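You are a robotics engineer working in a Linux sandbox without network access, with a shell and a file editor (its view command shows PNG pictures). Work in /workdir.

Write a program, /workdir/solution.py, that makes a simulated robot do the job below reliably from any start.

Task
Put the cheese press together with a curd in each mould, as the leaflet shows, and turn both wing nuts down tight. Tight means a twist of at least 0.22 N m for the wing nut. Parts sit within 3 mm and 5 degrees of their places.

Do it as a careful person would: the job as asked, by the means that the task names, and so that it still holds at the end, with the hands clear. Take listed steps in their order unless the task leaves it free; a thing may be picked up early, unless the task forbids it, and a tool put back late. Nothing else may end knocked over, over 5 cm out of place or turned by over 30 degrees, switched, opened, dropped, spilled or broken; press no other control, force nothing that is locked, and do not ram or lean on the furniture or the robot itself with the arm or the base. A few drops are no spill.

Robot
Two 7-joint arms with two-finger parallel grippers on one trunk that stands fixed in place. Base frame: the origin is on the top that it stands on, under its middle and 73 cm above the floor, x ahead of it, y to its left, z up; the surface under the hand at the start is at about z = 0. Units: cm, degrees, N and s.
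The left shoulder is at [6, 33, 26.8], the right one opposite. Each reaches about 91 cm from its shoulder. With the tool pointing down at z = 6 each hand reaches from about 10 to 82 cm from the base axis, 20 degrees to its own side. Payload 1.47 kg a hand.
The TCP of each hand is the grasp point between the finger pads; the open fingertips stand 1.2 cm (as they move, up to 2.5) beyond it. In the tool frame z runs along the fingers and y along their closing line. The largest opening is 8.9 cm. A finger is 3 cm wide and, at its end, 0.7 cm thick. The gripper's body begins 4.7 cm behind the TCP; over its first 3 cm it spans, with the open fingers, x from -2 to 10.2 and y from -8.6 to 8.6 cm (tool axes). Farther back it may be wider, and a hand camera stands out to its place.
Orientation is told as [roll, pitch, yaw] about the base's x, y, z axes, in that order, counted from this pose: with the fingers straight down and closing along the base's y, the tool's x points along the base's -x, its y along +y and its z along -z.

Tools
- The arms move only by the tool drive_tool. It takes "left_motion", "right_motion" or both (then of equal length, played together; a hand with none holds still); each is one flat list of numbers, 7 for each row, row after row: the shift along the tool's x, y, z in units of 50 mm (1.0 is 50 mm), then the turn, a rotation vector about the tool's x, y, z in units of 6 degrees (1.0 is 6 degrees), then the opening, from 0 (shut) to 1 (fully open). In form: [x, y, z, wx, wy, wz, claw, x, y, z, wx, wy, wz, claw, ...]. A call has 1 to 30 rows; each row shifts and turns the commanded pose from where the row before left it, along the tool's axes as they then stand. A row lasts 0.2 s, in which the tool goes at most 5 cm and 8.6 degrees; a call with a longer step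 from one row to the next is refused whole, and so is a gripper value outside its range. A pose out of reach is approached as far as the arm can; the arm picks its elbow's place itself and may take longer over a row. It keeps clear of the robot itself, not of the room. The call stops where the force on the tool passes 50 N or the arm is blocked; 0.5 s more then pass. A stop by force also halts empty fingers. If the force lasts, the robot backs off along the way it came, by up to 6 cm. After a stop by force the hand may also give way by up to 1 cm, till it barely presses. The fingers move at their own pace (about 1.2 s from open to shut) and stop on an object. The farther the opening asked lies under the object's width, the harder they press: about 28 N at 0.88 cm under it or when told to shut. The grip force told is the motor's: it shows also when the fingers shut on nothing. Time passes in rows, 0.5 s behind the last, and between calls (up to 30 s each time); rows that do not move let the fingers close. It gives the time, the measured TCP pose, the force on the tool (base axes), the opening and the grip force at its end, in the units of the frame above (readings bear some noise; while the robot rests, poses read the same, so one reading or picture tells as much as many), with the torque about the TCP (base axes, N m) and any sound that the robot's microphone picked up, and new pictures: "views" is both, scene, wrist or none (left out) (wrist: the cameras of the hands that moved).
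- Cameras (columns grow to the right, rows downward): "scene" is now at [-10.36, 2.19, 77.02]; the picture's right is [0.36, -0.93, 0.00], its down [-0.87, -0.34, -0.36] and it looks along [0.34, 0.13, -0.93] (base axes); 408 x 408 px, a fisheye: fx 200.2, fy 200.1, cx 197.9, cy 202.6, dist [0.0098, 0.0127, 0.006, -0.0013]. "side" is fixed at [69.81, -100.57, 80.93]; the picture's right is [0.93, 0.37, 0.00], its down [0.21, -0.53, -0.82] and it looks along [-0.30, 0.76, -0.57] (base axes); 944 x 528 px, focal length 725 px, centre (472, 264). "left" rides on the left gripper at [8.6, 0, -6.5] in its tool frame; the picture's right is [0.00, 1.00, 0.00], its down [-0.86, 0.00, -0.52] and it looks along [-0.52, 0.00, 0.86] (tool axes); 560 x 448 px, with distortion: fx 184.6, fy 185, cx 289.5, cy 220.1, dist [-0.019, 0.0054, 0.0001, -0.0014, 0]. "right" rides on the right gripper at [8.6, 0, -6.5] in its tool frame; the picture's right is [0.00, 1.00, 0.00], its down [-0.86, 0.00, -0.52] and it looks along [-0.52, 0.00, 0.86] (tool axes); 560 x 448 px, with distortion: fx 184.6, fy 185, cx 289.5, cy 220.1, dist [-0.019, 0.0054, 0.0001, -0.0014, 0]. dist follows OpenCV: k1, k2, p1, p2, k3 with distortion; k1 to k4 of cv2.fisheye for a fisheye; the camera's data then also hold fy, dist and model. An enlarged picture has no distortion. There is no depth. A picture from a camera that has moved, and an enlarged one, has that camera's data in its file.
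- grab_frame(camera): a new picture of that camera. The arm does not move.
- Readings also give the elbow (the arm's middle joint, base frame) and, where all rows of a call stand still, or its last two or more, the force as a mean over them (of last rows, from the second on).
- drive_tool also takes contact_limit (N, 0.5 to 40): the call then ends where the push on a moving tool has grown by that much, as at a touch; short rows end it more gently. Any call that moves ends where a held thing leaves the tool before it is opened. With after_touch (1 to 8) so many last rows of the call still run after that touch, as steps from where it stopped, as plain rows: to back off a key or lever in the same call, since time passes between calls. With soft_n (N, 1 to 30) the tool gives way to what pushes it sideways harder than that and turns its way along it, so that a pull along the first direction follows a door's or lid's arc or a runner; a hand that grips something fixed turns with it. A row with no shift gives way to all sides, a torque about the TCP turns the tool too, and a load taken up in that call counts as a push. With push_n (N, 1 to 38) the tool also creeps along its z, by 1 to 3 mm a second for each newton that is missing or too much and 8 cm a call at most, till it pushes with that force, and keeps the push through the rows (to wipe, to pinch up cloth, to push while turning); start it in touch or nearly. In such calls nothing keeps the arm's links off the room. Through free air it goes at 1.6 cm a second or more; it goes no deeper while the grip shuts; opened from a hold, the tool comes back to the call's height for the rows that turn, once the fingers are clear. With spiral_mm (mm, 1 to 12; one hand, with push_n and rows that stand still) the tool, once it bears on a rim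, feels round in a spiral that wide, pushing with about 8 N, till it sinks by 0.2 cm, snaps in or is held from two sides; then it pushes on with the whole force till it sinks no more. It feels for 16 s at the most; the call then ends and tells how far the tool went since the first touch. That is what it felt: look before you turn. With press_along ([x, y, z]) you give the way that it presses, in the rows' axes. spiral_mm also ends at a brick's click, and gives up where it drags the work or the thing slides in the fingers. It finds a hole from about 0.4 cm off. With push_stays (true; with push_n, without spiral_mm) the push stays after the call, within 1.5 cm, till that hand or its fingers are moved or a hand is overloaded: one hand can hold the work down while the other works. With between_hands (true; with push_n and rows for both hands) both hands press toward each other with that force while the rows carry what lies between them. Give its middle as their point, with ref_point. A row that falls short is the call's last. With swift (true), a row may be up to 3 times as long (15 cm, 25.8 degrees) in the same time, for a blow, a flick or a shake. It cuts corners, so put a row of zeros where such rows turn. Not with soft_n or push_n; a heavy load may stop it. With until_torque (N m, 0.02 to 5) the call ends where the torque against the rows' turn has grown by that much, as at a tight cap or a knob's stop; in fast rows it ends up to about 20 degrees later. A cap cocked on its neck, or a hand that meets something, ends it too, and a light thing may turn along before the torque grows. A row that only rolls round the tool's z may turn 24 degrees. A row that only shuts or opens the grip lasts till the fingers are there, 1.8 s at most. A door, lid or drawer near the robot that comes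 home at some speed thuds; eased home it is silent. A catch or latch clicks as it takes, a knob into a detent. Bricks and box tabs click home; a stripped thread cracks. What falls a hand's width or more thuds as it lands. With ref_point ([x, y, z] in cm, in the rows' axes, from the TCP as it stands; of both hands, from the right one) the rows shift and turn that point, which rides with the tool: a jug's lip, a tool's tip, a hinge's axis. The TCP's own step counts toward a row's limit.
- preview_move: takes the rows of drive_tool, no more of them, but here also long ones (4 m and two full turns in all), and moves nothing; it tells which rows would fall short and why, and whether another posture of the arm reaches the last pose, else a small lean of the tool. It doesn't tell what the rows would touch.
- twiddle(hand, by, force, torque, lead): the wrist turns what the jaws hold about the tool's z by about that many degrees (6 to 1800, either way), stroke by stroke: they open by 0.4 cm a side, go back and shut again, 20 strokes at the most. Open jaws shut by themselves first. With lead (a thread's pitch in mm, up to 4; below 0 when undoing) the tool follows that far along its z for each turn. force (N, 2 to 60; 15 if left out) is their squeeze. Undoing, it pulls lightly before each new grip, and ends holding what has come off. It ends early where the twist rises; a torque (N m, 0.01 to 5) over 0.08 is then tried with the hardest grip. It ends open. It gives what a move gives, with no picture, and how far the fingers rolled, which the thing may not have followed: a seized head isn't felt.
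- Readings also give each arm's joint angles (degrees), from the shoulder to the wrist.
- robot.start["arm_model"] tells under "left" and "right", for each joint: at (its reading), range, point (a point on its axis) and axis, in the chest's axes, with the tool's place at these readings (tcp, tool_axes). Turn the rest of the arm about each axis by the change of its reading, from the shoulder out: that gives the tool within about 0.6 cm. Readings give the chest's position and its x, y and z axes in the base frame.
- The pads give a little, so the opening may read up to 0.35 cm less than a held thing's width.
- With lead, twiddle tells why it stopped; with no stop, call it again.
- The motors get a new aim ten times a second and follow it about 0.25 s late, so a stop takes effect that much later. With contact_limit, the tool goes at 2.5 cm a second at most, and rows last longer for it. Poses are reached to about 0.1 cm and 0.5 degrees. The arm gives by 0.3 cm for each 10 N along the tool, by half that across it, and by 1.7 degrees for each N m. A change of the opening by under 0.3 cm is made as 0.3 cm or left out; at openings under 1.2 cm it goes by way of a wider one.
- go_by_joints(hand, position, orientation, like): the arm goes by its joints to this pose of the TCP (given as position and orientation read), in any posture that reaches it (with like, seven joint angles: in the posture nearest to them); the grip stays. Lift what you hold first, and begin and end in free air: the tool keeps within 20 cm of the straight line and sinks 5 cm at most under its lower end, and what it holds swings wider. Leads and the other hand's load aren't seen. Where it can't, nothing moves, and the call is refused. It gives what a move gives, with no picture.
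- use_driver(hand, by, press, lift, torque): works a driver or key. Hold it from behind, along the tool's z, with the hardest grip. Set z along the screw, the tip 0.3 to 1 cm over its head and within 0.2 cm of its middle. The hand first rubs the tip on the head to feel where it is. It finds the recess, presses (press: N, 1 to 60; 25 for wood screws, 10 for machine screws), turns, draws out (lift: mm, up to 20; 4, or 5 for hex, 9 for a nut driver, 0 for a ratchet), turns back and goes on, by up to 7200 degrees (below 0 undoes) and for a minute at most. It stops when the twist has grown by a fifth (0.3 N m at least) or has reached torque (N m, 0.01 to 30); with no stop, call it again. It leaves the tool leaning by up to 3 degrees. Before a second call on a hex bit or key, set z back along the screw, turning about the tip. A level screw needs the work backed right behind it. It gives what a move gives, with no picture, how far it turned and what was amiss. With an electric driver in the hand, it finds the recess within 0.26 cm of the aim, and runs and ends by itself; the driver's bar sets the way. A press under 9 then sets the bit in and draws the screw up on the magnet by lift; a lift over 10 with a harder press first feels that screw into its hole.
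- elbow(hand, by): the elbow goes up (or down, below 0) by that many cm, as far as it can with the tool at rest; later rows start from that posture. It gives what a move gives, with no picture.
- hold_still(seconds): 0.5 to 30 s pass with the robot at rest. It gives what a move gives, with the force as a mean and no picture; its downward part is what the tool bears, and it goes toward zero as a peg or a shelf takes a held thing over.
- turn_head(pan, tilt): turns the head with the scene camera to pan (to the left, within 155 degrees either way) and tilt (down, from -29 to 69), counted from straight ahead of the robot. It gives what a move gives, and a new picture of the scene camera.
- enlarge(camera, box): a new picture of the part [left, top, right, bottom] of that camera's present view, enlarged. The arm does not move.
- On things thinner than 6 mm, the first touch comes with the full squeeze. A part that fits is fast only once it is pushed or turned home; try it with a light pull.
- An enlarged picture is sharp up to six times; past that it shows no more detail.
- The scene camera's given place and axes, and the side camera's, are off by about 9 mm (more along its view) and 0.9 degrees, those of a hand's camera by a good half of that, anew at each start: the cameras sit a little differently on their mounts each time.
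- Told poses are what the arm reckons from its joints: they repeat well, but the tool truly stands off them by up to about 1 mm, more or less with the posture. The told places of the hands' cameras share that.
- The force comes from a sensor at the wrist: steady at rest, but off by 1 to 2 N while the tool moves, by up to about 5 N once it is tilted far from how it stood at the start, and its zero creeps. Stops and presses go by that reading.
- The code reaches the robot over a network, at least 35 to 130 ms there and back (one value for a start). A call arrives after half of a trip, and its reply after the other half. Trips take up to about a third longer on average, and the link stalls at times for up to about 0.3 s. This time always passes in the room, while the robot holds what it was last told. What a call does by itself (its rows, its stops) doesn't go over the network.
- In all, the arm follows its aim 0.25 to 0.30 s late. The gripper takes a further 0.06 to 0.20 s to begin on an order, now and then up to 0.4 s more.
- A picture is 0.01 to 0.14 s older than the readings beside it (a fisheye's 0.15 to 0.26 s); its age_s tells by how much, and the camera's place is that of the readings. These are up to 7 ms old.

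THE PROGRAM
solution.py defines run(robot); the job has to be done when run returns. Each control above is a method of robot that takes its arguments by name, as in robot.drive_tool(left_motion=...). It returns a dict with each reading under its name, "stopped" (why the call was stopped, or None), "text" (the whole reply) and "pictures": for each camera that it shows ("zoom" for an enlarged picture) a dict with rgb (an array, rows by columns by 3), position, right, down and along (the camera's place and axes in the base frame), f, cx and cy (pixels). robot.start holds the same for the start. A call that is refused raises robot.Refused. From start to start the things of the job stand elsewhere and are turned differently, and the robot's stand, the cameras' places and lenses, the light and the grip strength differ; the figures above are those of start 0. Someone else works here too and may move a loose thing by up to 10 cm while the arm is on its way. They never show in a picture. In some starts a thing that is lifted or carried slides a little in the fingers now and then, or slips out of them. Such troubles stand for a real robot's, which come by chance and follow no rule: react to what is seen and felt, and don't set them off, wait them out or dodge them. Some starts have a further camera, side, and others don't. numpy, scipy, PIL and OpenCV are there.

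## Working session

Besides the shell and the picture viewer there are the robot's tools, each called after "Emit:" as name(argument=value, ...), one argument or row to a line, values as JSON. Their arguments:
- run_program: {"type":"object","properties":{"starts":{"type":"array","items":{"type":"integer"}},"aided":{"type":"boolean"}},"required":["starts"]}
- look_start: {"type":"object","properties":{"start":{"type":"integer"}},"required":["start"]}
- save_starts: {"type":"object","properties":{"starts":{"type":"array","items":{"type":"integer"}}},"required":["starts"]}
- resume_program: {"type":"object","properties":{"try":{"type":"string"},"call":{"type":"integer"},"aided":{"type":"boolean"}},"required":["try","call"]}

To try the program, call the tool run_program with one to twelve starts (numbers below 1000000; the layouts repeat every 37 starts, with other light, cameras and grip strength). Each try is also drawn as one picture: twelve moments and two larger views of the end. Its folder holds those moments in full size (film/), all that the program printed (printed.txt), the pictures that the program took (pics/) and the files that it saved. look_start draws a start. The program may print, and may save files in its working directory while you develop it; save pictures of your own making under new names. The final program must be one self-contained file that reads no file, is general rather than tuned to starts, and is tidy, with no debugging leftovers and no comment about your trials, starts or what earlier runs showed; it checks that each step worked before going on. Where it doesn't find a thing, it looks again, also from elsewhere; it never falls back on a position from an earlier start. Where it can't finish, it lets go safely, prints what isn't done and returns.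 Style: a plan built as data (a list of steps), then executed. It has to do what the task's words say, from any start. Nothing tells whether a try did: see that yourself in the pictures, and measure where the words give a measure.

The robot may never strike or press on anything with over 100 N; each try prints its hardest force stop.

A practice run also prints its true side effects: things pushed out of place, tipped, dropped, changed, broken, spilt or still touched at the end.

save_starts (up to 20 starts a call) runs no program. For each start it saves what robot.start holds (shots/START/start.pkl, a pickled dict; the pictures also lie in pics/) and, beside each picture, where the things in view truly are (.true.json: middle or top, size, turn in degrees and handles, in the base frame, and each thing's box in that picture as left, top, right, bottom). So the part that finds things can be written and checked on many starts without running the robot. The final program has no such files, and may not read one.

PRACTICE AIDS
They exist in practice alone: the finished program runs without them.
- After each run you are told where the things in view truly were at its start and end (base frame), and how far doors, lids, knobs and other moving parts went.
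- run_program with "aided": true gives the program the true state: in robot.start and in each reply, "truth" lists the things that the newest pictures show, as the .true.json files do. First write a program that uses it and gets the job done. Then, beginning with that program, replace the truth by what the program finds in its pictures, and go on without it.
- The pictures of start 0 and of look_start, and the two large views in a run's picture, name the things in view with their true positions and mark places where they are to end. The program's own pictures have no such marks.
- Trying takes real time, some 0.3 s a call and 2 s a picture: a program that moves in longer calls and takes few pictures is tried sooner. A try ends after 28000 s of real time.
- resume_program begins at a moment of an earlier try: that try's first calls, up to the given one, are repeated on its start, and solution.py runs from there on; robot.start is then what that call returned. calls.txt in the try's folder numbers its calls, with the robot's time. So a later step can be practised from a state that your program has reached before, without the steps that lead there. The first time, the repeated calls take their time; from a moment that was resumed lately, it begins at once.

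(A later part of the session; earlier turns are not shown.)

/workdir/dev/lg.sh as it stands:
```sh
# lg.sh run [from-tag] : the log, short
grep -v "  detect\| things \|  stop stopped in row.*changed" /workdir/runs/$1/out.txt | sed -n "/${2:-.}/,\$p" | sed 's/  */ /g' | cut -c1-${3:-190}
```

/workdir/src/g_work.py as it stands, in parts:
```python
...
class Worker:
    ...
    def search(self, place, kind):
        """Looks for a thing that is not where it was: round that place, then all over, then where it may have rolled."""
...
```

```bash
cd /workdir; bash dev/lg.sh 038_start21 "===== 18" 200 | grep -v " seat \|stroke" | sed -n 1,130p | cut -c1-150 | awk '/recheck/{printf "%s|%s|%s|%s ", $4 $5, $(NF-2),$(NF-1),$NF; next} {print}'
```

```text
 898.1 #609 ===== 18
 898.1 #610 grasp right wing nut 14.16 [47.39 19.01 3.45 -0.51 1.3 79.85] [41.18 13.6 3.96 60. -0.11 76.3 ] [-2. 0. 1.6] 6.40 0.00
 904.4 #614 refit wing nut [ 0.06 -0.05 0. -1.38 -0.54 0.76] 0.93 0.95 97
 912.3 #617 surface True -0.29 [-0.2 0. 0.6]
 913.2 #619 stop stopped in row 1 (right hand): the held thing left the tool; the comma
 916.0 #620 gripped False 3.55 0.0 [0.4 0.2 1. ] [-0.01 -0.01 -0.01]
 919.1 #622 TROUBLE the fingers missed the wing nut 
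 919.1 #622 ===== t622
 938.3 #639 base [ 0.08 0.02 0. -0. -0. -0.07] 0.83 603
mouldTrue|0.83|0.76|116 curdTrue|0.00|0.50|0 plungerTrue|0.60|0.40|35 spacerTrue|0.00|0.50|0 wingnut|0.87|0.81|345 washerTrue|0.97|0.97|108  938.3 #640 grasp right wing nut 14.22 [47.71 18.97 3.44 -1. 2.13 74.05] [41.18 13.6 3.96 60. -0.11 76.3 ] [-2. 0. 1.6] 6.40 0.00
 948.0 #644 refit wing nut [ 0.08 -0.07 0.05 -1.61 -0.13 0.48] 0.93 0.99 97
 956.1 #647 surface True -0.35 [-0.6 -0.2 0.4]
 957.0 #649 stop stopped in row 1 (right hand): the held thing left the tool; the comma
 959.9 #650 gripped False 3.55 0.1 [0.3 0. 0.6] [ 0.03 0. -0.01]
 963.0 #652 TROUBLE the fingers missed the wing nut 
 963.0 #652 ===== t652
 981.9 #669 base [-0.02 -0. 0.01 -0. -0. 0. ] 0.83 549
mouldTrue|0.81|0.71|89 curdTrue|0.00|0.50|0 plungerTrue|0.38|0.43|49 spacerTrue|0.00|0.50|0 wingnut|0.85|0.82|344 washerTrue|0.96|0.97|102  981.9 #669 TROUBLE no plunger is to be seen 
 981.9 #669 ===== t669
1012.2 #689 base [-0.07 0.11 0.06 0. -0. -0.04] 0.93 621
panTrue|0.93|0.96|430 mouldholder|0.94|0.89|187 pressbar|0.83|0.94|438 mouldTrue|0.92|0.71|138 mouldTrue|0.90|0.71|142 mouldTrue|0.86|0.61|91 curdTrue|0.00|0.50|0 curdTrue|0.54|0.12|23 curdTrue|0.00|0.50|0 plungerTrue|0.46|0.33|42 spacerTrue|0.00|0.50|0 washerTrue|0.98|0.95|122 guidebar|0.82|0.83|351 1111.1 #765 base [ 0.07 -0.12 0.06 0. -0. 0.09] 0.87 1034
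panTrue|0.80|0.91|667 mouldholder|0.84|0.75|306 pressbar|0.76|0.95|758 mouldTrue|0.79|0.67|176 mouldTrue|0.78|0.60|168 mouldTrue|0.74|0.62|158 curdTrue|0.61|0.08|15 curdTrue|0.44|0.06|36 curdTrue|0.00|0.50|0 plungerTrue|0.98|0.21|25 spacerTrue|0.00|0.50|0 spacerTrue|0.00|0.50|0 wingnut|0.70|0.85|445 wingnut|0.76|0.80|505 washerTrue|0.96|0.84|110 washerTrue|0.95|0.98|193 guidebar|0.78|0.78|620 1286.7 #873 TROUBLE no plunger is to be seen 
1286.7 #873 ===== t873
1316.6 #891 base [-0.1 0.08 0.04 0. -0. -0.16] 0.92 620
panTrue|0.92|0.94|473 mouldholder|0.95|0.82|215 pressbar|0.84|0.95|496 mouldTrue|0.90|0.77|144 mouldTrue|0.89|0.84|145 mouldTrue|0.90|0.78|145 curdTrue|0.43|0.09|34 curdTrue|0.54|0.08|29 curdTrue|0.00|0.50|0 plungerTrue|0.97|0.32|14 spacerTrue|0.00|0.50|0 spacerTrue|0.00|0.50|0 guidebar|0.83|0.76|408 1419.9 #968 base [ 0.1 -0.07 0.08 0. -0. 0.16] 0.86 1038
panTrue|0.82|0.90|661 mouldholder|0.83|0.78|325 pressbar|0.74|0.92|823 mouldTrue|0.80|0.64|181 mouldTrue|0.74|0.60|184 mouldTrue|0.72|0.63|161 curdTrue|0.71|0.15|19 curdTrue|0.15|0.10|6 curdTrue|0.00|0.50|0 plungerTrue|0.99|0.23|26 spacerTrue|0.00|0.50|0 spacerTrue|0.00|0.50|0 wingnut|0.74|0.94|329 wingnut|0.72|0.89|536 washerTrue|0.88|0.84|98 washerTrue|0.95|0.98|191 guidebar|0.77|0.79|619 1606.3 #1080 TROUBLE no plunger is to be seen 
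1606.3 #1080 ===== t1080
1635.9 #1100 base [-0.07 0.12 0.04 0. -0. -0.13] 0.89 614
panTrue|0.93|0.95|442 mouldholder|0.93|0.79|206 pressbar|0.87|0.95|463 mouldTrue|0.90|0.73|145 mouldTrue|0.89|0.80|146 mouldTrue|0.90|0.72|146 curdTrue|0.46|0.05|12 curdTrue|0.44|0.09|20 curdTrue|0.00|0.50|0 plungerTrue|0.93|0.29|29 spacerTrue|0.00|0.50|0 spacerTrue|0.00|0.50|0 guidebar|0.80|0.69|385 1736.6 #1177 base [ 0.07 -0.13 0.04 0. -0. 0.1 ] 0.87 1035
panTrue|0.82|0.90|663 mouldholder|0.84|0.78|312 pressbar|0.77|0.92|813 mouldTrue|0.81|0.63|172 mouldTrue|0.77|0.56|166 mouldTrue|0.77|0.61|157 curdTrue|0.45|0.10|13 curdTrue|0.53|0.08|29 curdTrue|0.00|0.50|0 plungerTrue|0.99|0.23|27 spacerTrue|0.00|0.50|0 spacerTrue|0.00|0.50|0 wingnut|0.72|0.89|423 wingnut|0.75|0.87|536 washerTrue|0.94|0.88|111 washerTrue|0.96|0.98|191 
```

```bash
cd /workdir; cat > /tmp/t11.py <<'EOF'
import glob,re,collections,numpy as np
R=collections.defaultdict(list);S=collections.defaultdict(list)
for f in glob.glob('/workdir/runs/03[4-8]*/out.txt'):
    stage=0
    for l in open(f):
        m=re.search(r'===== (\d\d)$',l)
        if m: stage=int(m[1])
        if 'start21' in f and stage>=18: break
        m=re.search(r'recheck (.*) True ([\d.]+) ([\d.]+) (\d+)',l)
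        if m and int(m[4])>40 and (stage<14 or m[1] in('washer','wing nut','press bar')): R[m[1]].append(float(m[2])*float(m[3])**.4)
        m=re.search(r'seat (\D*)\d? ([\d.]+) ([\d.]+) (\d+)',l)
        if m and int(m[4])>30 and stage>0: S[m[1].strip()].append(round(float(m[2])*float(m[3])**.4,2))
for k,v in R.items(): print('present',k,len(v),np.sort(v)[:8].round(2))
for k,v in S.items(): print('seat',k,len(v),np.sort(v)[::-1][:14])
EOF
python3 /tmp/t11.py; for s in 13 17 18 23 26; do grep -B6 -A1 -m1 "left the tool" runs/038_start$s/out.txt | grep "grasp\|hold\|stop\|surface\|gripped" | cut -c1-150; grep -A14 -m1 "TROUBLE.*left the tool" runs/038_start$s/out.txt | grep things | cut -c1-200; done
```

```text
present washer 34 [0.51 0.7  0.75 0.84 0.85 0.85 0.85 0.87]
present pan 129 [0.39 0.44 0.45 0.48 0.49 0.5  0.51 0.52]
present mould holder 129 [0.37 0.38 0.43 0.5  0.55 0.55 0.55 0.56]
present mould 369 [0.43 0.46 0.46 0.48 0.48 0.5  0.5  0.51]
present plunger 336 [0.38 0.39 0.39 0.4  0.42 0.42 0.43 0.46]
present spacer 220 [0.35 0.56 0.57 0.58 0.58 0.58 0.58 0.58]
present curd 4 [0.64 0.69 0.76 0.76]
present wing nut 11 [0.63 0.7  0.72 0.72 0.72 0.74 0.75 0.76]
present press bar 3 [0.81 0.81 0.83]
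seat wing nut 48 [0.39 0.38 0.38 0.35 0.33 0.3  0.29 0.28 0.26 0.25 0.24 0.24 0.21 0.21]
seat the guide bar 114 [0.29 0.29 0.28 0.28 0.28 0.27 0.27 0.27 0.27 0.27 0.27 0.26 0.26 0.26]
seat mould 21 [0.28 0.27 0.22 0.2  0.2  0.2  0.2  0.17 0.17 0.15 0.15 0.14 0.14 0.14]
seat spacer 2 [0.8  0.65]
seat the mould holder 2 [0.86 0.2 ]
seat plunger 2 [0.2  0.12]
 337.1 #229 grasp right curd 1.37 [24.45 24.31  5.99  0.   -0.   15.04] [40.61 52.65  8.91  0.   -0.   -7.88] [0.   0.   5.01] 6.50 3.60
 351.3 #236   stop stopped in row 1 (right hand): the held thing left the tool; the comma
 361.2 #243 gripped False 4.04 2.4 [-0.1  0.1  0.8] [-0.02  0.02  0.  ]
 913.6 #643 things [('wing nut', [48.5, -32.0, 0.8], 125), ('wing nut', [29.7, -30.6, 2.1], 0)]
 376.6 #266 grasp right curd 1.59 [29.   10.54  5.99 -0.   -0.   19.06] [ 47.84  51.38   8.91   0.    -0.   -21.68] [0.   0.   5.01] 6.50 3.60
 390.8 #273   stop stopped in row 1 (right hand): the held thing left the tool; the comma
 398.6 #278 gripped False 4.12 3.8 [ 0.2 -0.4 -0.2] [0.04 0.06 0.  ]
 899.2 #657 things [('wing nut', [55.9, -28.9, 0.8], 121), ('wing nut', [37.6, -26.7, 2.1], 0)]
 364.9 #245 grasp right curd 1.37 [24.42 24.29  5.99  0.    0.   18.41] [40.71 52.83  8.91  0.   -0.   -7.51] [0.   0.   5.01] 6.50 3.60
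 380.3 #252   stop stopped in row 1 (right hand): the held thing left the tool; the comma
 387.9 #257 gripped False 4.09 2.3 [ 0.2 -0.7  0.7] [0.11 0.07 0.02]
 950.8 #649 things [('wing nut', [44.8, -39.6, 1.9], 91), ('wing nut', [34.6, -29.6, 2.1], 0)]
 972.2 #686   stop stopped in row 9 (right hand): the force on the tool changed by as muc
 974.5 #686 surface True -0.18 [-0.6  0.4  1.9]
 977.3 #688 gripped False 4.49 27.3 [-0.7  0.9  2.9] [-0.09 -0.04 -0.01]
 980.8 #692 hold [ 0.16 -0.05 -0.01  0.08 -0.3   0.03] 0.91 0.99 97 4.49 27.6
 988.8 #696 hold [ 0.02 -0.01 -0.02  0.09  0.16  0.  ] 0.92 0.99 98 4.49 27.6
 990.0 #698   stop stopped in row 11 (right hand): the held thing left the tool; the comm
 992.7 #698 TROUBLE the right hand did not get there: stopped in row 11 (right hand): the held thing left the tool; the commanded pose is now the meas
1013.6 #716 things [('wing nut', [39.7, -25.2, 2.1], 0)]
 324.1 #219 grasp right curd 1.55 [30.95 28.94  5.99 -0.    0.   15.71] [47.18 51.19  8.91  0.   -0.   -6.08] [0.   0.   5.01] 6.50 3.60
 339.9 #226   stop stopped in row 1 (right hand): the held thing left the tool; the comma
 347.4 #231 gripped False 4.07 2.3 [-0.1  0.3 -0.1] [-0.06  0.02  0.  ]
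 900.8 #628 things [('wing nut', [46.2, -31.2, 2.1], 0)]
```

```bash
cd /workdir; ls; wc -l src/*; cat dev/build.sh; cat dev/r11.py; cat dev/r13.py
```

```text
dev
pics
runs
shots
solution.py
src
src_bak5
src_bak6
src_bak7
src_bak8
start0
tmp
   192 src/a_geometry.py
   177 src/b_kit.py
   159 src/c_fit.py
   254 src/d_find.py
   190 src/e_arm.py
   285 src/f_grasp.py
   684 src/g_work.py
    25 src/h_plan.py
    21 src/i_run.py
  1987 total
cd /workdir; cat src/[a-i]_*.py dev/hooks.py "$@" > solution.py; python3 -m pyflakes solution.py 2>/dev/null | head
def run(robot):
    global Worker
    w=begin(robot);Worker=lambda *a:w
    _run(robot);note('RESULT',[s.name for s in w.undone()][:1],'real',time.time()-_T0)
# resume and do only a few steps
_r=run
def run(robot):
    global Worker
    w=begin(robot);Worker=lambda *a:w
    k=PLAN.index(w.undone()[0]);PLAN[k+STEPS:]=[]
    _run(robot);note('RESULT',[s.name for s in w.undone()][:1],'real',time.time()-_T0)
STEPS=2
```

```bash
cd /workdir; cat src/a_geometry.py src/b_kit.py
```

```text
"""Puts the cheese press together as its leaflet shows and turns both wing nuts down tight.

Units are cm, degrees and N. A pose is a 4 x 4 matrix in the robot's base frame.
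"""
import collections
import contextlib
import functools
import heapq
import itertools
from dataclasses import dataclass, replace

import cv2
import numpy as np
from scipy import ndimage
from scipy.optimize import least_squares
from scipy.spatial import ConvexHull
from scipy.spatial.distance import cdist
from scipy.spatial.transform import Rotation

# ---------------------------------------------------------------- geometry

X, Y, Z = np.eye(3)


def turn(vector):
    """Rotation matrix (or matrices) of a rotation vector in degrees."""
    return Rotation.from_rotvec(vector, degrees=True).as_matrix()


def turn_vector(matrix):
    return Rotation.from_matrix(matrix).as_rotvec(degrees=True)


def pose(place=(0, 0, 0), axes=np.eye(3)):
    result = np.eye(4)
    result[:3, :3], result[:3, 3] = axes, place
    return result


def spin(vector):
    return pose(axes=turn(vector))


def inverse(frame):
    return pose(-frame[:3, :3].T @ frame[:3, 3], frame[:3, :3].T)


def carry(frame, points):
    return np.asarray(points) @ frame[:3, :3].T + frame[:3, 3]


def unit(vectors):
    return vectors / np.maximum(np.linalg.norm(vectors, axis=-1, keepdims=True), 1e-12)


def wrap(angle):
    return (angle + 180) % 360 - 180


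def heading(vector):
    return np.degrees(np.arctan2(vector[1], vector[0]))


def swing(start, end):
    """Rotation vector of the shortest turn that takes one direction to another."""
    axis = np.cross(start, end)
    return unit(axis) * np.degrees(np.arctan2(np.linalg.norm(axis), np.dot(start, end)))


def lean(frame):
    """Angle between a frame's z and the vertical."""
    return np.degrees(np.arccos(np.clip(frame[2, 2], -1, 1)))


def differences(frames):
    """Shift and turn from each pose to the next, in the axes of the former."""
    steps = np.linalg.inv(frames[:-1]) @ frames[1:]
    return np.c_[steps[:, :3, 3], turn_vector(steps[:, :3, :3])]


def alike(first, second, distance, angle):
    miss = differences(np.array([first, second]))[0]
    return np.linalg.norm(miss[:3]) < distance and np.linalg.norm(miss[3:]) < angle


class Convex:
    """The convex hull of some corners, less some convex holes."""

    def __init__(self, corners, holes=()):
        self.corners, self.holes = np.asarray(corners, float), holes
        planes = np.unique(ConvexHull(self.corners).equations.round(6), axis=0)
        self.normals, self.offsets = planes[:, :3].T, planes[:, 3]

    def distance(self, points):
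        gap = (points @ self.normals + self.offsets).max(-1)
        for hole in self.holes:
            gap = np.maximum(gap, -hole.distance(points))
        return gap

    def span(self, points, rays, grow):
        """How far along each ray it enters and leaves the hull."""
        height = points @ self.normals + self.offsets - grow
        slope = rays @ self.normals
        slope[np.abs(slope) < 1e-9] = 1e-9
        crossing = -height / slope
        return (np.maximum(np.where(slope < 0, crossing, -1e9).max(1), 0),
                np.minimum(np.where(slope > 0, crossing, 1e9).min(1), 1))

    def hides(self, points, eye, grow):
        rays = eye - points
        enter, leave = self.span(points, rays, grow)
        hidden = leave > enter
        for hole in self.holes:
            hole_enter, hole_leave = hole.span(points, rays, -grow)
            hidden &= (hole_enter > enter) | (hole_leave < leave)
        return hidden


def box(xs, ys, zs, holes=()):
    return Convex(list(itertools.product(xs, ys, zs)), holes)


def circle(radius, z, x=0.0, count=24):
    angle = np.arange(count + 1) * 2 * np.pi / count
    return np.c_[x + radius * np.cos(angle), radius * np.sin(angle), np.full(count + 1, z)]


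def drum(radius, low, high, x=0.0, holes=()):
    return Convex(np.r_[circle(radius, low, x), circle(radius, high, x)], holes)


def rectangle(half_x, half_y, z, x=0.0):
    return np.array([[x + a * half_x, b * half_y, z] for a, b in ((1, 1), (-1, 1), (-1, -1), (1, -1), (1, 1))])


class Shape:
    """A rigid thing: its solids, and the edges that show in a picture.

    paths are polylines, rings are (radius, z, x) and walls are upright cylinders (radius, low, high, x).
    """

    def __init__(self, solids, paths=(), rings=(), walls=(), step=0.5):
        self.solids, self.step = solids, step
        points, tangents, radii = [np.zeros((0, 3))], [np.zeros((0, 3))], []

        def add_line(start, end, radius):
            count = max(1, round(np.linalg.norm(end - start) / step))
            points.append(start + np.outer((np.arange(count) + 0.5) / count, end - start))
            tangents.append(np.tile(unit(end - start), (count, 1)))
            radii.extend([radius] * count)

        for path in paths:
            for start, end in zip(path, path[1:]):
                add_line(start, end, 0)
        for radius, z, x in rings:
            ring = circle(radius, z, x, max(16, round(2 * np.pi * radius / step)))[:-1]
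            points.append(ring)
            tangents.append(unit(np.cross(Z, ring - x * X)))
            radii.extend([0] * len(ring))
        for radius, low, high, x in walls:
            for side in (-1, 1):
                add_line(np.array([x, 0, low]), np.array([x, 0, high]), side * radius)
        self.points, self.tangents, self.radii = np.vstack(points), np.vstack(tangents), np.array(radii)
        self.corners = np.vstack([solid.corners for solid in solids])
        self.middle = (self.corners.min(0) + self.corners.max(0)) / 2
        self.reach = np.linalg.norm(self.corners - self.middle, axis=1).max()

    def outline(self, eye):
        """The edge points, with those of the walls put on their silhouettes as seen from eye."""
        toward = (eye - self.points) * [1, 1, 0]
        share = np.clip(self.radii / np.maximum(np.linalg.norm(toward, axis=1), 1e-6), -1, 1)[:, None]
        toward = unit(toward)
        return self.points + self.radii[:, None] * (share * toward + np.sqrt(1 - share ** 2) * np.cross(Z, toward))

    def distance(self, points):
        return np.min([solid.distance(points) for solid in self.solids], axis=0)

    def hides(self, points, eye, grow):
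        return np.any([solid.hides(points, eye, grow) for solid in self.solids], axis=0)

    def layer(self, inner, outer, count):
        """Points that lie between two distances from the surface."""
        low, high = self.corners.min(0) - outer, self.corners.max(0) + outer
        points = np.random.default_rng(0).uniform(low, high, (60000, 3))
        gap = np.concatenate([self.distance(batch) for batch in np.split(points, 30)])
        return points[(gap > inner) & (gap < outer)][:count]

    def probes(self):
        """A few points within the shape, a few just outside it, and a few on its edges."""
        edges = self.points[self.radii == 0]
        return self.layer(-1.0, -0.03, 90), self.layer(0.5, 1.1, 90), edges[::max(1, len(edges) // 50)]


# ---------------------------------------------------------------- the kit and the hand
# A part's origin is the middle of its underside; its x runs along its length.

RODS, MOULDS = (-14.2, 14.2), (0.0, -6.7, 6.7)
BASE_TOP, RECESS_FLOOR, ROD_TOP = 2.55, 2.1, 18.45
PLAIN_TIP = 1.1         # how far a nut slides onto a rod before the thread takes it
LEAD = 0.125            # how far it goes down in one turn
HUB = 1.72              # the diameter of a nut's hub
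WING_LAG = 21           # by how much the wings trail the pads that hold the hub
ROUND_THE_WINGS = 5.8   # the opening at which the fingers pass round a nut
FLOOR = 0.4             # thickness of the pan's and the moulds' floors
STEMS_TOP = RECESS_FLOOR + 2 * FLOOR + 4.2 + 7.2
NUT_SEAT = STEMS_TOP + 1.8 + 0.5
MAT_HALF, MAT_TOP = (43, 16), 1.0
DOWN = np.diag([-1.0, 1.0, -1.0])
FULL_OPENING = 8.9


def slab(half_x, half_y, height, holes=()):
    return box((-half_x, half_x), (-half_y, half_y), (0, height), holes)


def base_shape():
    recess = box((-11.9, 11.9), (-5.17, 5.17), (RECESS_FLOOR, 4))
    return Shape([slab(16.5, 6.5, BASE_TOP, [recess]), *(drum(0.4, BASE_TOP, ROD_TOP - 0.1, x) for x in RODS)],
                 [rectangle(16.5, 6.5, BASE_TOP), rectangle(16.5, 6.5, 0), rectangle(11.9, 5.17, BASE_TOP)],
                 [(radius, z, x) for x in RODS for radius, z in ((0.3, ROD_TOP), (0.4, ROD_TOP - 0.15))],
                 [(0.4, 8, ROD_TOP - 0.15, x) for x in RODS])


def pan_shape():
    return Shape([slab(11.75, 5, 2, [box((-11.45, 11.45), (-4.7, 4.7), (FLOOR, 3))])],
                 [rectangle(11.75, 5, 2), rectangle(11.75, 5, 0), rectangle(11.45, 4.7, 2)])


def holder_shape():
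    tabs = (-10.68, 10.68)
    return Shape([slab(11.25, 4.5, 1, [drum(3, -1, 2, x) for x in MOULDS]),
                  *(box((x - 0.45, x + 0.45), (-2.5, 2.5), (1, 3.4)) for x in tabs)],
                 [rectangle(11.25, 4.5, 1), rectangle(11.25, 4.5, 0), *(rectangle(0.4, 2.45, 3.3, x) for x in tabs)],
                 [(3, z, x) for x in MOULDS for z in (0, 1)])


def bar_shape(half_width, height, holes):
    return Shape([slab(16, half_width, height, [drum(radius, -1, height + 1, x) for radius, x in holes])],
                 [rectangle(16, half_width, z) for z in (0, height)],
                 [(radius, z, x) for radius, x in holes for z in (0, height)])


def tube_shape(radius, bore, height, floor=-1.0, step=0.4):
    rings = [(radius, 0, 0), (radius, height, 0), (bore, height, 0)] + [(bore, 0, 0)] * (floor < 0)
    return Shape([drum(radius, 0, height, 0, [drum(bore, floor, height + 1)])], [], rings,
                 [(radius, 0, height, 0)], step)


def curd_shape(flattened=1.0):
    rings = [circle(radius, z, count=32) * [1, flattened, 1] for radius, z in ((2, 0.02), (2.35, 0.4), (2.35, 3.8), (2, 4.18))]
    return Shape([Convex(np.vstack(rings))], rings, [], [(2.35 * flattened, 0.4, 3.8, 0)], 0.4)


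def plunger_shape():
    return Shape([drum(2.45, 0, 1.4), Convex(np.r_[circle(0.8, 1.4), circle(0.8, 6.8), circle(0.5, 7.2)])], [],
                 [(2.45, 0.1, 0), (2.45, 1.4, 0), (0.8, 6.8, 0), (0.5, 7.2, 0)],
                 [(2.45, 0.1, 1.4, 0), (0.8, 2.2, 6.8, 0)], 0.4)


def nut_shape():
    wing = np.array([(0.75, 0.24), (1.81, 0.52), (2.3, 1.32), (2.2, 2.2), (1.51, 2.28), (0.75, 1.28)])
    faces = [[np.c_[side * wing[:, 0], np.full(6, y), wing[:, 1]] for y in (-0.13, 0.13)] for side in (-1, 1)]
    return Shape([drum(0.86, 0, 1.23, 0, [drum(0.41, -1, 2)]), *(Convex(np.vstack(pair)) for pair in faces)],
                 faces[0] + faces[1], [(radius, z, 0) for radius in (0.86, 0.41) for z in (0, 1.23)],
                 [(0.86, 0, 1.23, 0)], 0.2)


@dataclass(frozen=True)
class Pinch:
    """A place to take a part by. Unless frame turns it, the hand comes from above and closes along the part's y."""
    middle: tuple
    width: float
    depths: tuple                       # how far past the middle the fingertips may go, best first
    pitches: tuple = (0,)               # how far the hand may lean about the closing line
    frame: tuple = (0, 0, 0)
    squeeze: float = 1.0                # how far under the width the fingers are told to close
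    aside: float = 0.95                 # how far off the pads' middle a leaning hand may take it
    askew: float = 0.0                  # how far a lying part may be rolled out of line with the fingers
    scoops: bool = False                # the fingertips have to close right on the surface


@dataclass(frozen=True, eq=False)
class Kind:
    name: str
    shape: Shape
    colour: str = ""
    count: int = 1
    pinches: tuple = ()
    round: bool = False                 # the same however it is turned about its z
    flips: bool = False                 # the same upside down
    drop: float = 0.0                   # how far above its seat it may be let go
    squeezed: Shape = None              # its shape between the fingers, if it is soft

    @property
    def long(self):
        return self.shape.reach > 10


ANY_PITCH = (0, 15, 30, 45, 57)
LENGTHWISE, ENDWISE = (0, 0, 90), (90, 0, 0)
MAT = Kind("mat", Shape([slab(*MAT_HALF, MAT_TOP)], [rectangle(*MAT_HALF, MAT_TOP)], step=1.0))
BASE = Kind("base", base_shape(), "brown")
PAN = Kind("pan", pan_shape(), "blue", 1, (Pinch((0, 4.85, 1.4), 0.3, (0.75, 0.4)),), drop=0.4)
HOLDER = Kind("mould holder", holder_shape(), "pale", 1,
              (Pinch((0, 0, 0.6), 8.0, (0.3,), frame=LENGTHWISE), Pinch((3.35, 0, 0.6), 1.3, (0.3,), frame=LENGTHWISE)))
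MOULD = Kind("mould", tube_shape(2.9, 2.6, 6.5, FLOOR), "grey", 3,
             (Pinch((0, 0, 4.8), 5.8, (1.2, 0.5), ANY_PITCH), Pinch((0, 0, 2.5), 5.8, (0.8,), (90, 135))), True)
CURD = Kind("curd", curd_shape(), "cream", 3, (Pinch((0, 0, 3.2), 4.7, (0.5,), ANY_PITCH, squeeze=0.65),),
            True, True, 3.9, curd_shape(0.91))
PLUNGER = Kind("plunger", plunger_shape(), "pale", 3,
               (Pinch((0, 0, 5.5), 1.6, (1.0, 0.4), ANY_PITCH), Pinch((0, 0, 4.2), 1.6, (0.7, 0.3), (75, 90, 105))), True)
SPACER = Kind("spacer", tube_shape(1.0, 0.45, 8), "red", 2,
              (Pinch((0, 0, 7), 2.0, (0.9, 0.3), ANY_PITCH), Pinch((0, 0, 4.5), 2.0, (0.7, 0.3), (33, 45, 57, 90))),
              True, True, 3.6)
GUIDE_BAR = Kind("guide bar", bar_shape(2.0, 1.4, [(0.47, x) for x in RODS] + [(0.95, x) for x in MOULDS]), "pale", 1,
                 (Pinch((0, 0, 0.7), 4.0, (0.45, 0.0, -0.2)),), flips=True)
PRESS_BAR = Kind("press bar", bar_shape(1.6, 1.8, [(0.47, x) for x in RODS]), "dark", 1,
                 (Pinch((0, 0, 0.9), 3.2, (0.6, 0.1, -0.2)),), flips=True)
WASHER = Kind("washer", tube_shape(1.4, 0.45, 0.5, step=0.25), "grey", 2,
              (Pinch((0, 0, 0.25), 2.8, (0.5, 0.13), (0, 15)),), True, True, 0.9)
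WING_TIPS = Pinch((0, 0, 1.4), 4.6, (0.9, 0.6), (0, 135), LENGTHWISE)
NUT = Kind("wing nut", nut_shape(), "brass", 2,
           (WING_TIPS, Pinch((0, 0, 1.4), 4.6, (0.72, 0.55, 0.4), (90, 120), LENGTHWISE, aside=0.6, askew=21, scoops=True),
            Pinch((0, 0, 1.14), 2.28, (0.72, 0.55), (0,), ENDWISE, askew=21),
            Pinch((1.75, 0, 1.4), 0.3, (0.7,), (33, 45, 57, 90))))
PARTS = (PAN, HOLDER, GUIDE_BAR, PRESS_BAR, MOULD, CURD, PLUNGER, SPACER, NUT, WASHER)

# To keep clear of: the arms' columns, the head's mast, the idle hand, and the leaflet on its stand (in the mat's frame).
COLUMN = Kind("column", Shape([drum(6.8, 0, 22)]))
MAST = Kind("mast", Shape([box((-10, 7.5), (-4.5, 4.5), (0, 13)), Convex(np.r_[rectangle(2, 2, 12), rectangle(2, 2, 62, -14)])]))
IDLE_HAND = Kind("hand", Shape([drum(12, -3, 35)]))
LEAFLET = Kind("leaflet", Shape([Convex([(x, y, z) for x in (-20, 24) for y, z in ((-17.3, 0), (-40, 0), (-32.7, 27))])]))

CAMERA = pose((8.6, 0, -6.5), turn(Y * -31.13) @ turn(Z * 90))


def fingertip(opening):
    """How far beyond the TCP the fingers end; they swing on links."""
    return np.sqrt(5.5 ** 2 - (opening / 2 - 0.9) ** 2) - 3.0


def block_surface(near, far, step):
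    """Points all over the block between two rectangles (x from, x to, y from, y to, z)."""
    sizes = np.maximum(near[1] - near[0], far[1] - far[0]), max(near[3] - near[2], far[3] - far[2]), near[4] - far[4]
    grid = np.array(list(itertools.product(*(np.linspace(0, 1, 1 + int(np.ceil(size / step))) for size in sizes))))
    u, v, w = grid[((grid == 0) | (grid == 1)).any(1)].T
    x0, x1, y0, y1, z = (np.outer(1 - w, near) + np.outer(w, far)).T
    return np.c_[x0 + u * (x1 - x0), y0 + v * (y1 - y0), z]


@functools.cache
def hand_model(opening):
    """The gripper in its tool frame: its shape, points on it, and the room that each point needs."""
    pad, tip = opening / 2, fingertip(opening)
    elbow = 4.8 + 0.85 * pad
    finger = [((-1.5, 1.5, pad, pad + 0.65, tip), (-1.5, 1.5, pad, pad + 0.65, tip - 3.8), 0.5, 0.0),
              ((-1, 1, pad, pad + 1.25, tip - 1.4), (-1.3, 1.3, pad, pad + 1.6, tip - 4.3), 0.7, 0.1),
              ((-0.8, 0.8, pad, pad + 2, tip - 4), (-0.8, 0.8, 2, elbow, -6), 0.7, 0.3),
              ((-0.8, 0.8, 4, elbow, -6), (-0.8, 0.8, 4, 5, -9), 0.7, 0.3)]
    blocks = [(block_surface(near, far, step) * [1, side, 1], room) for near, far, step, room in finger
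              for side in (-1, 1)]
    blocks += [(block_surface(near, far, 0.9), 0.4) for near, far in (
        ((-2, 2.7, -5.1, 5.1, -4.7), (-3.75, 3.75, -5.1, 5.1, -15)),
        ((-5.5, -3, -1.6, 1.6, -7.5), (-5.5, -3, -1.6, 1.6, -11.5)))]
    shape = Shape([Convex(points) for points, _ in blocks])
    blocks += [(block_surface((7.2, 10.9, -1.5, 1.5, -5.4), (3, 10.9, -1.5, 1.5, -12), 0.9), 0.4),
               (np.outer(np.arange(-18, -29, -2), Z), 5.5)]
    return shape, np.vstack([points for points, _ in blocks]), np.concatenate([[room] * len(p) for p, room in blocks])
```

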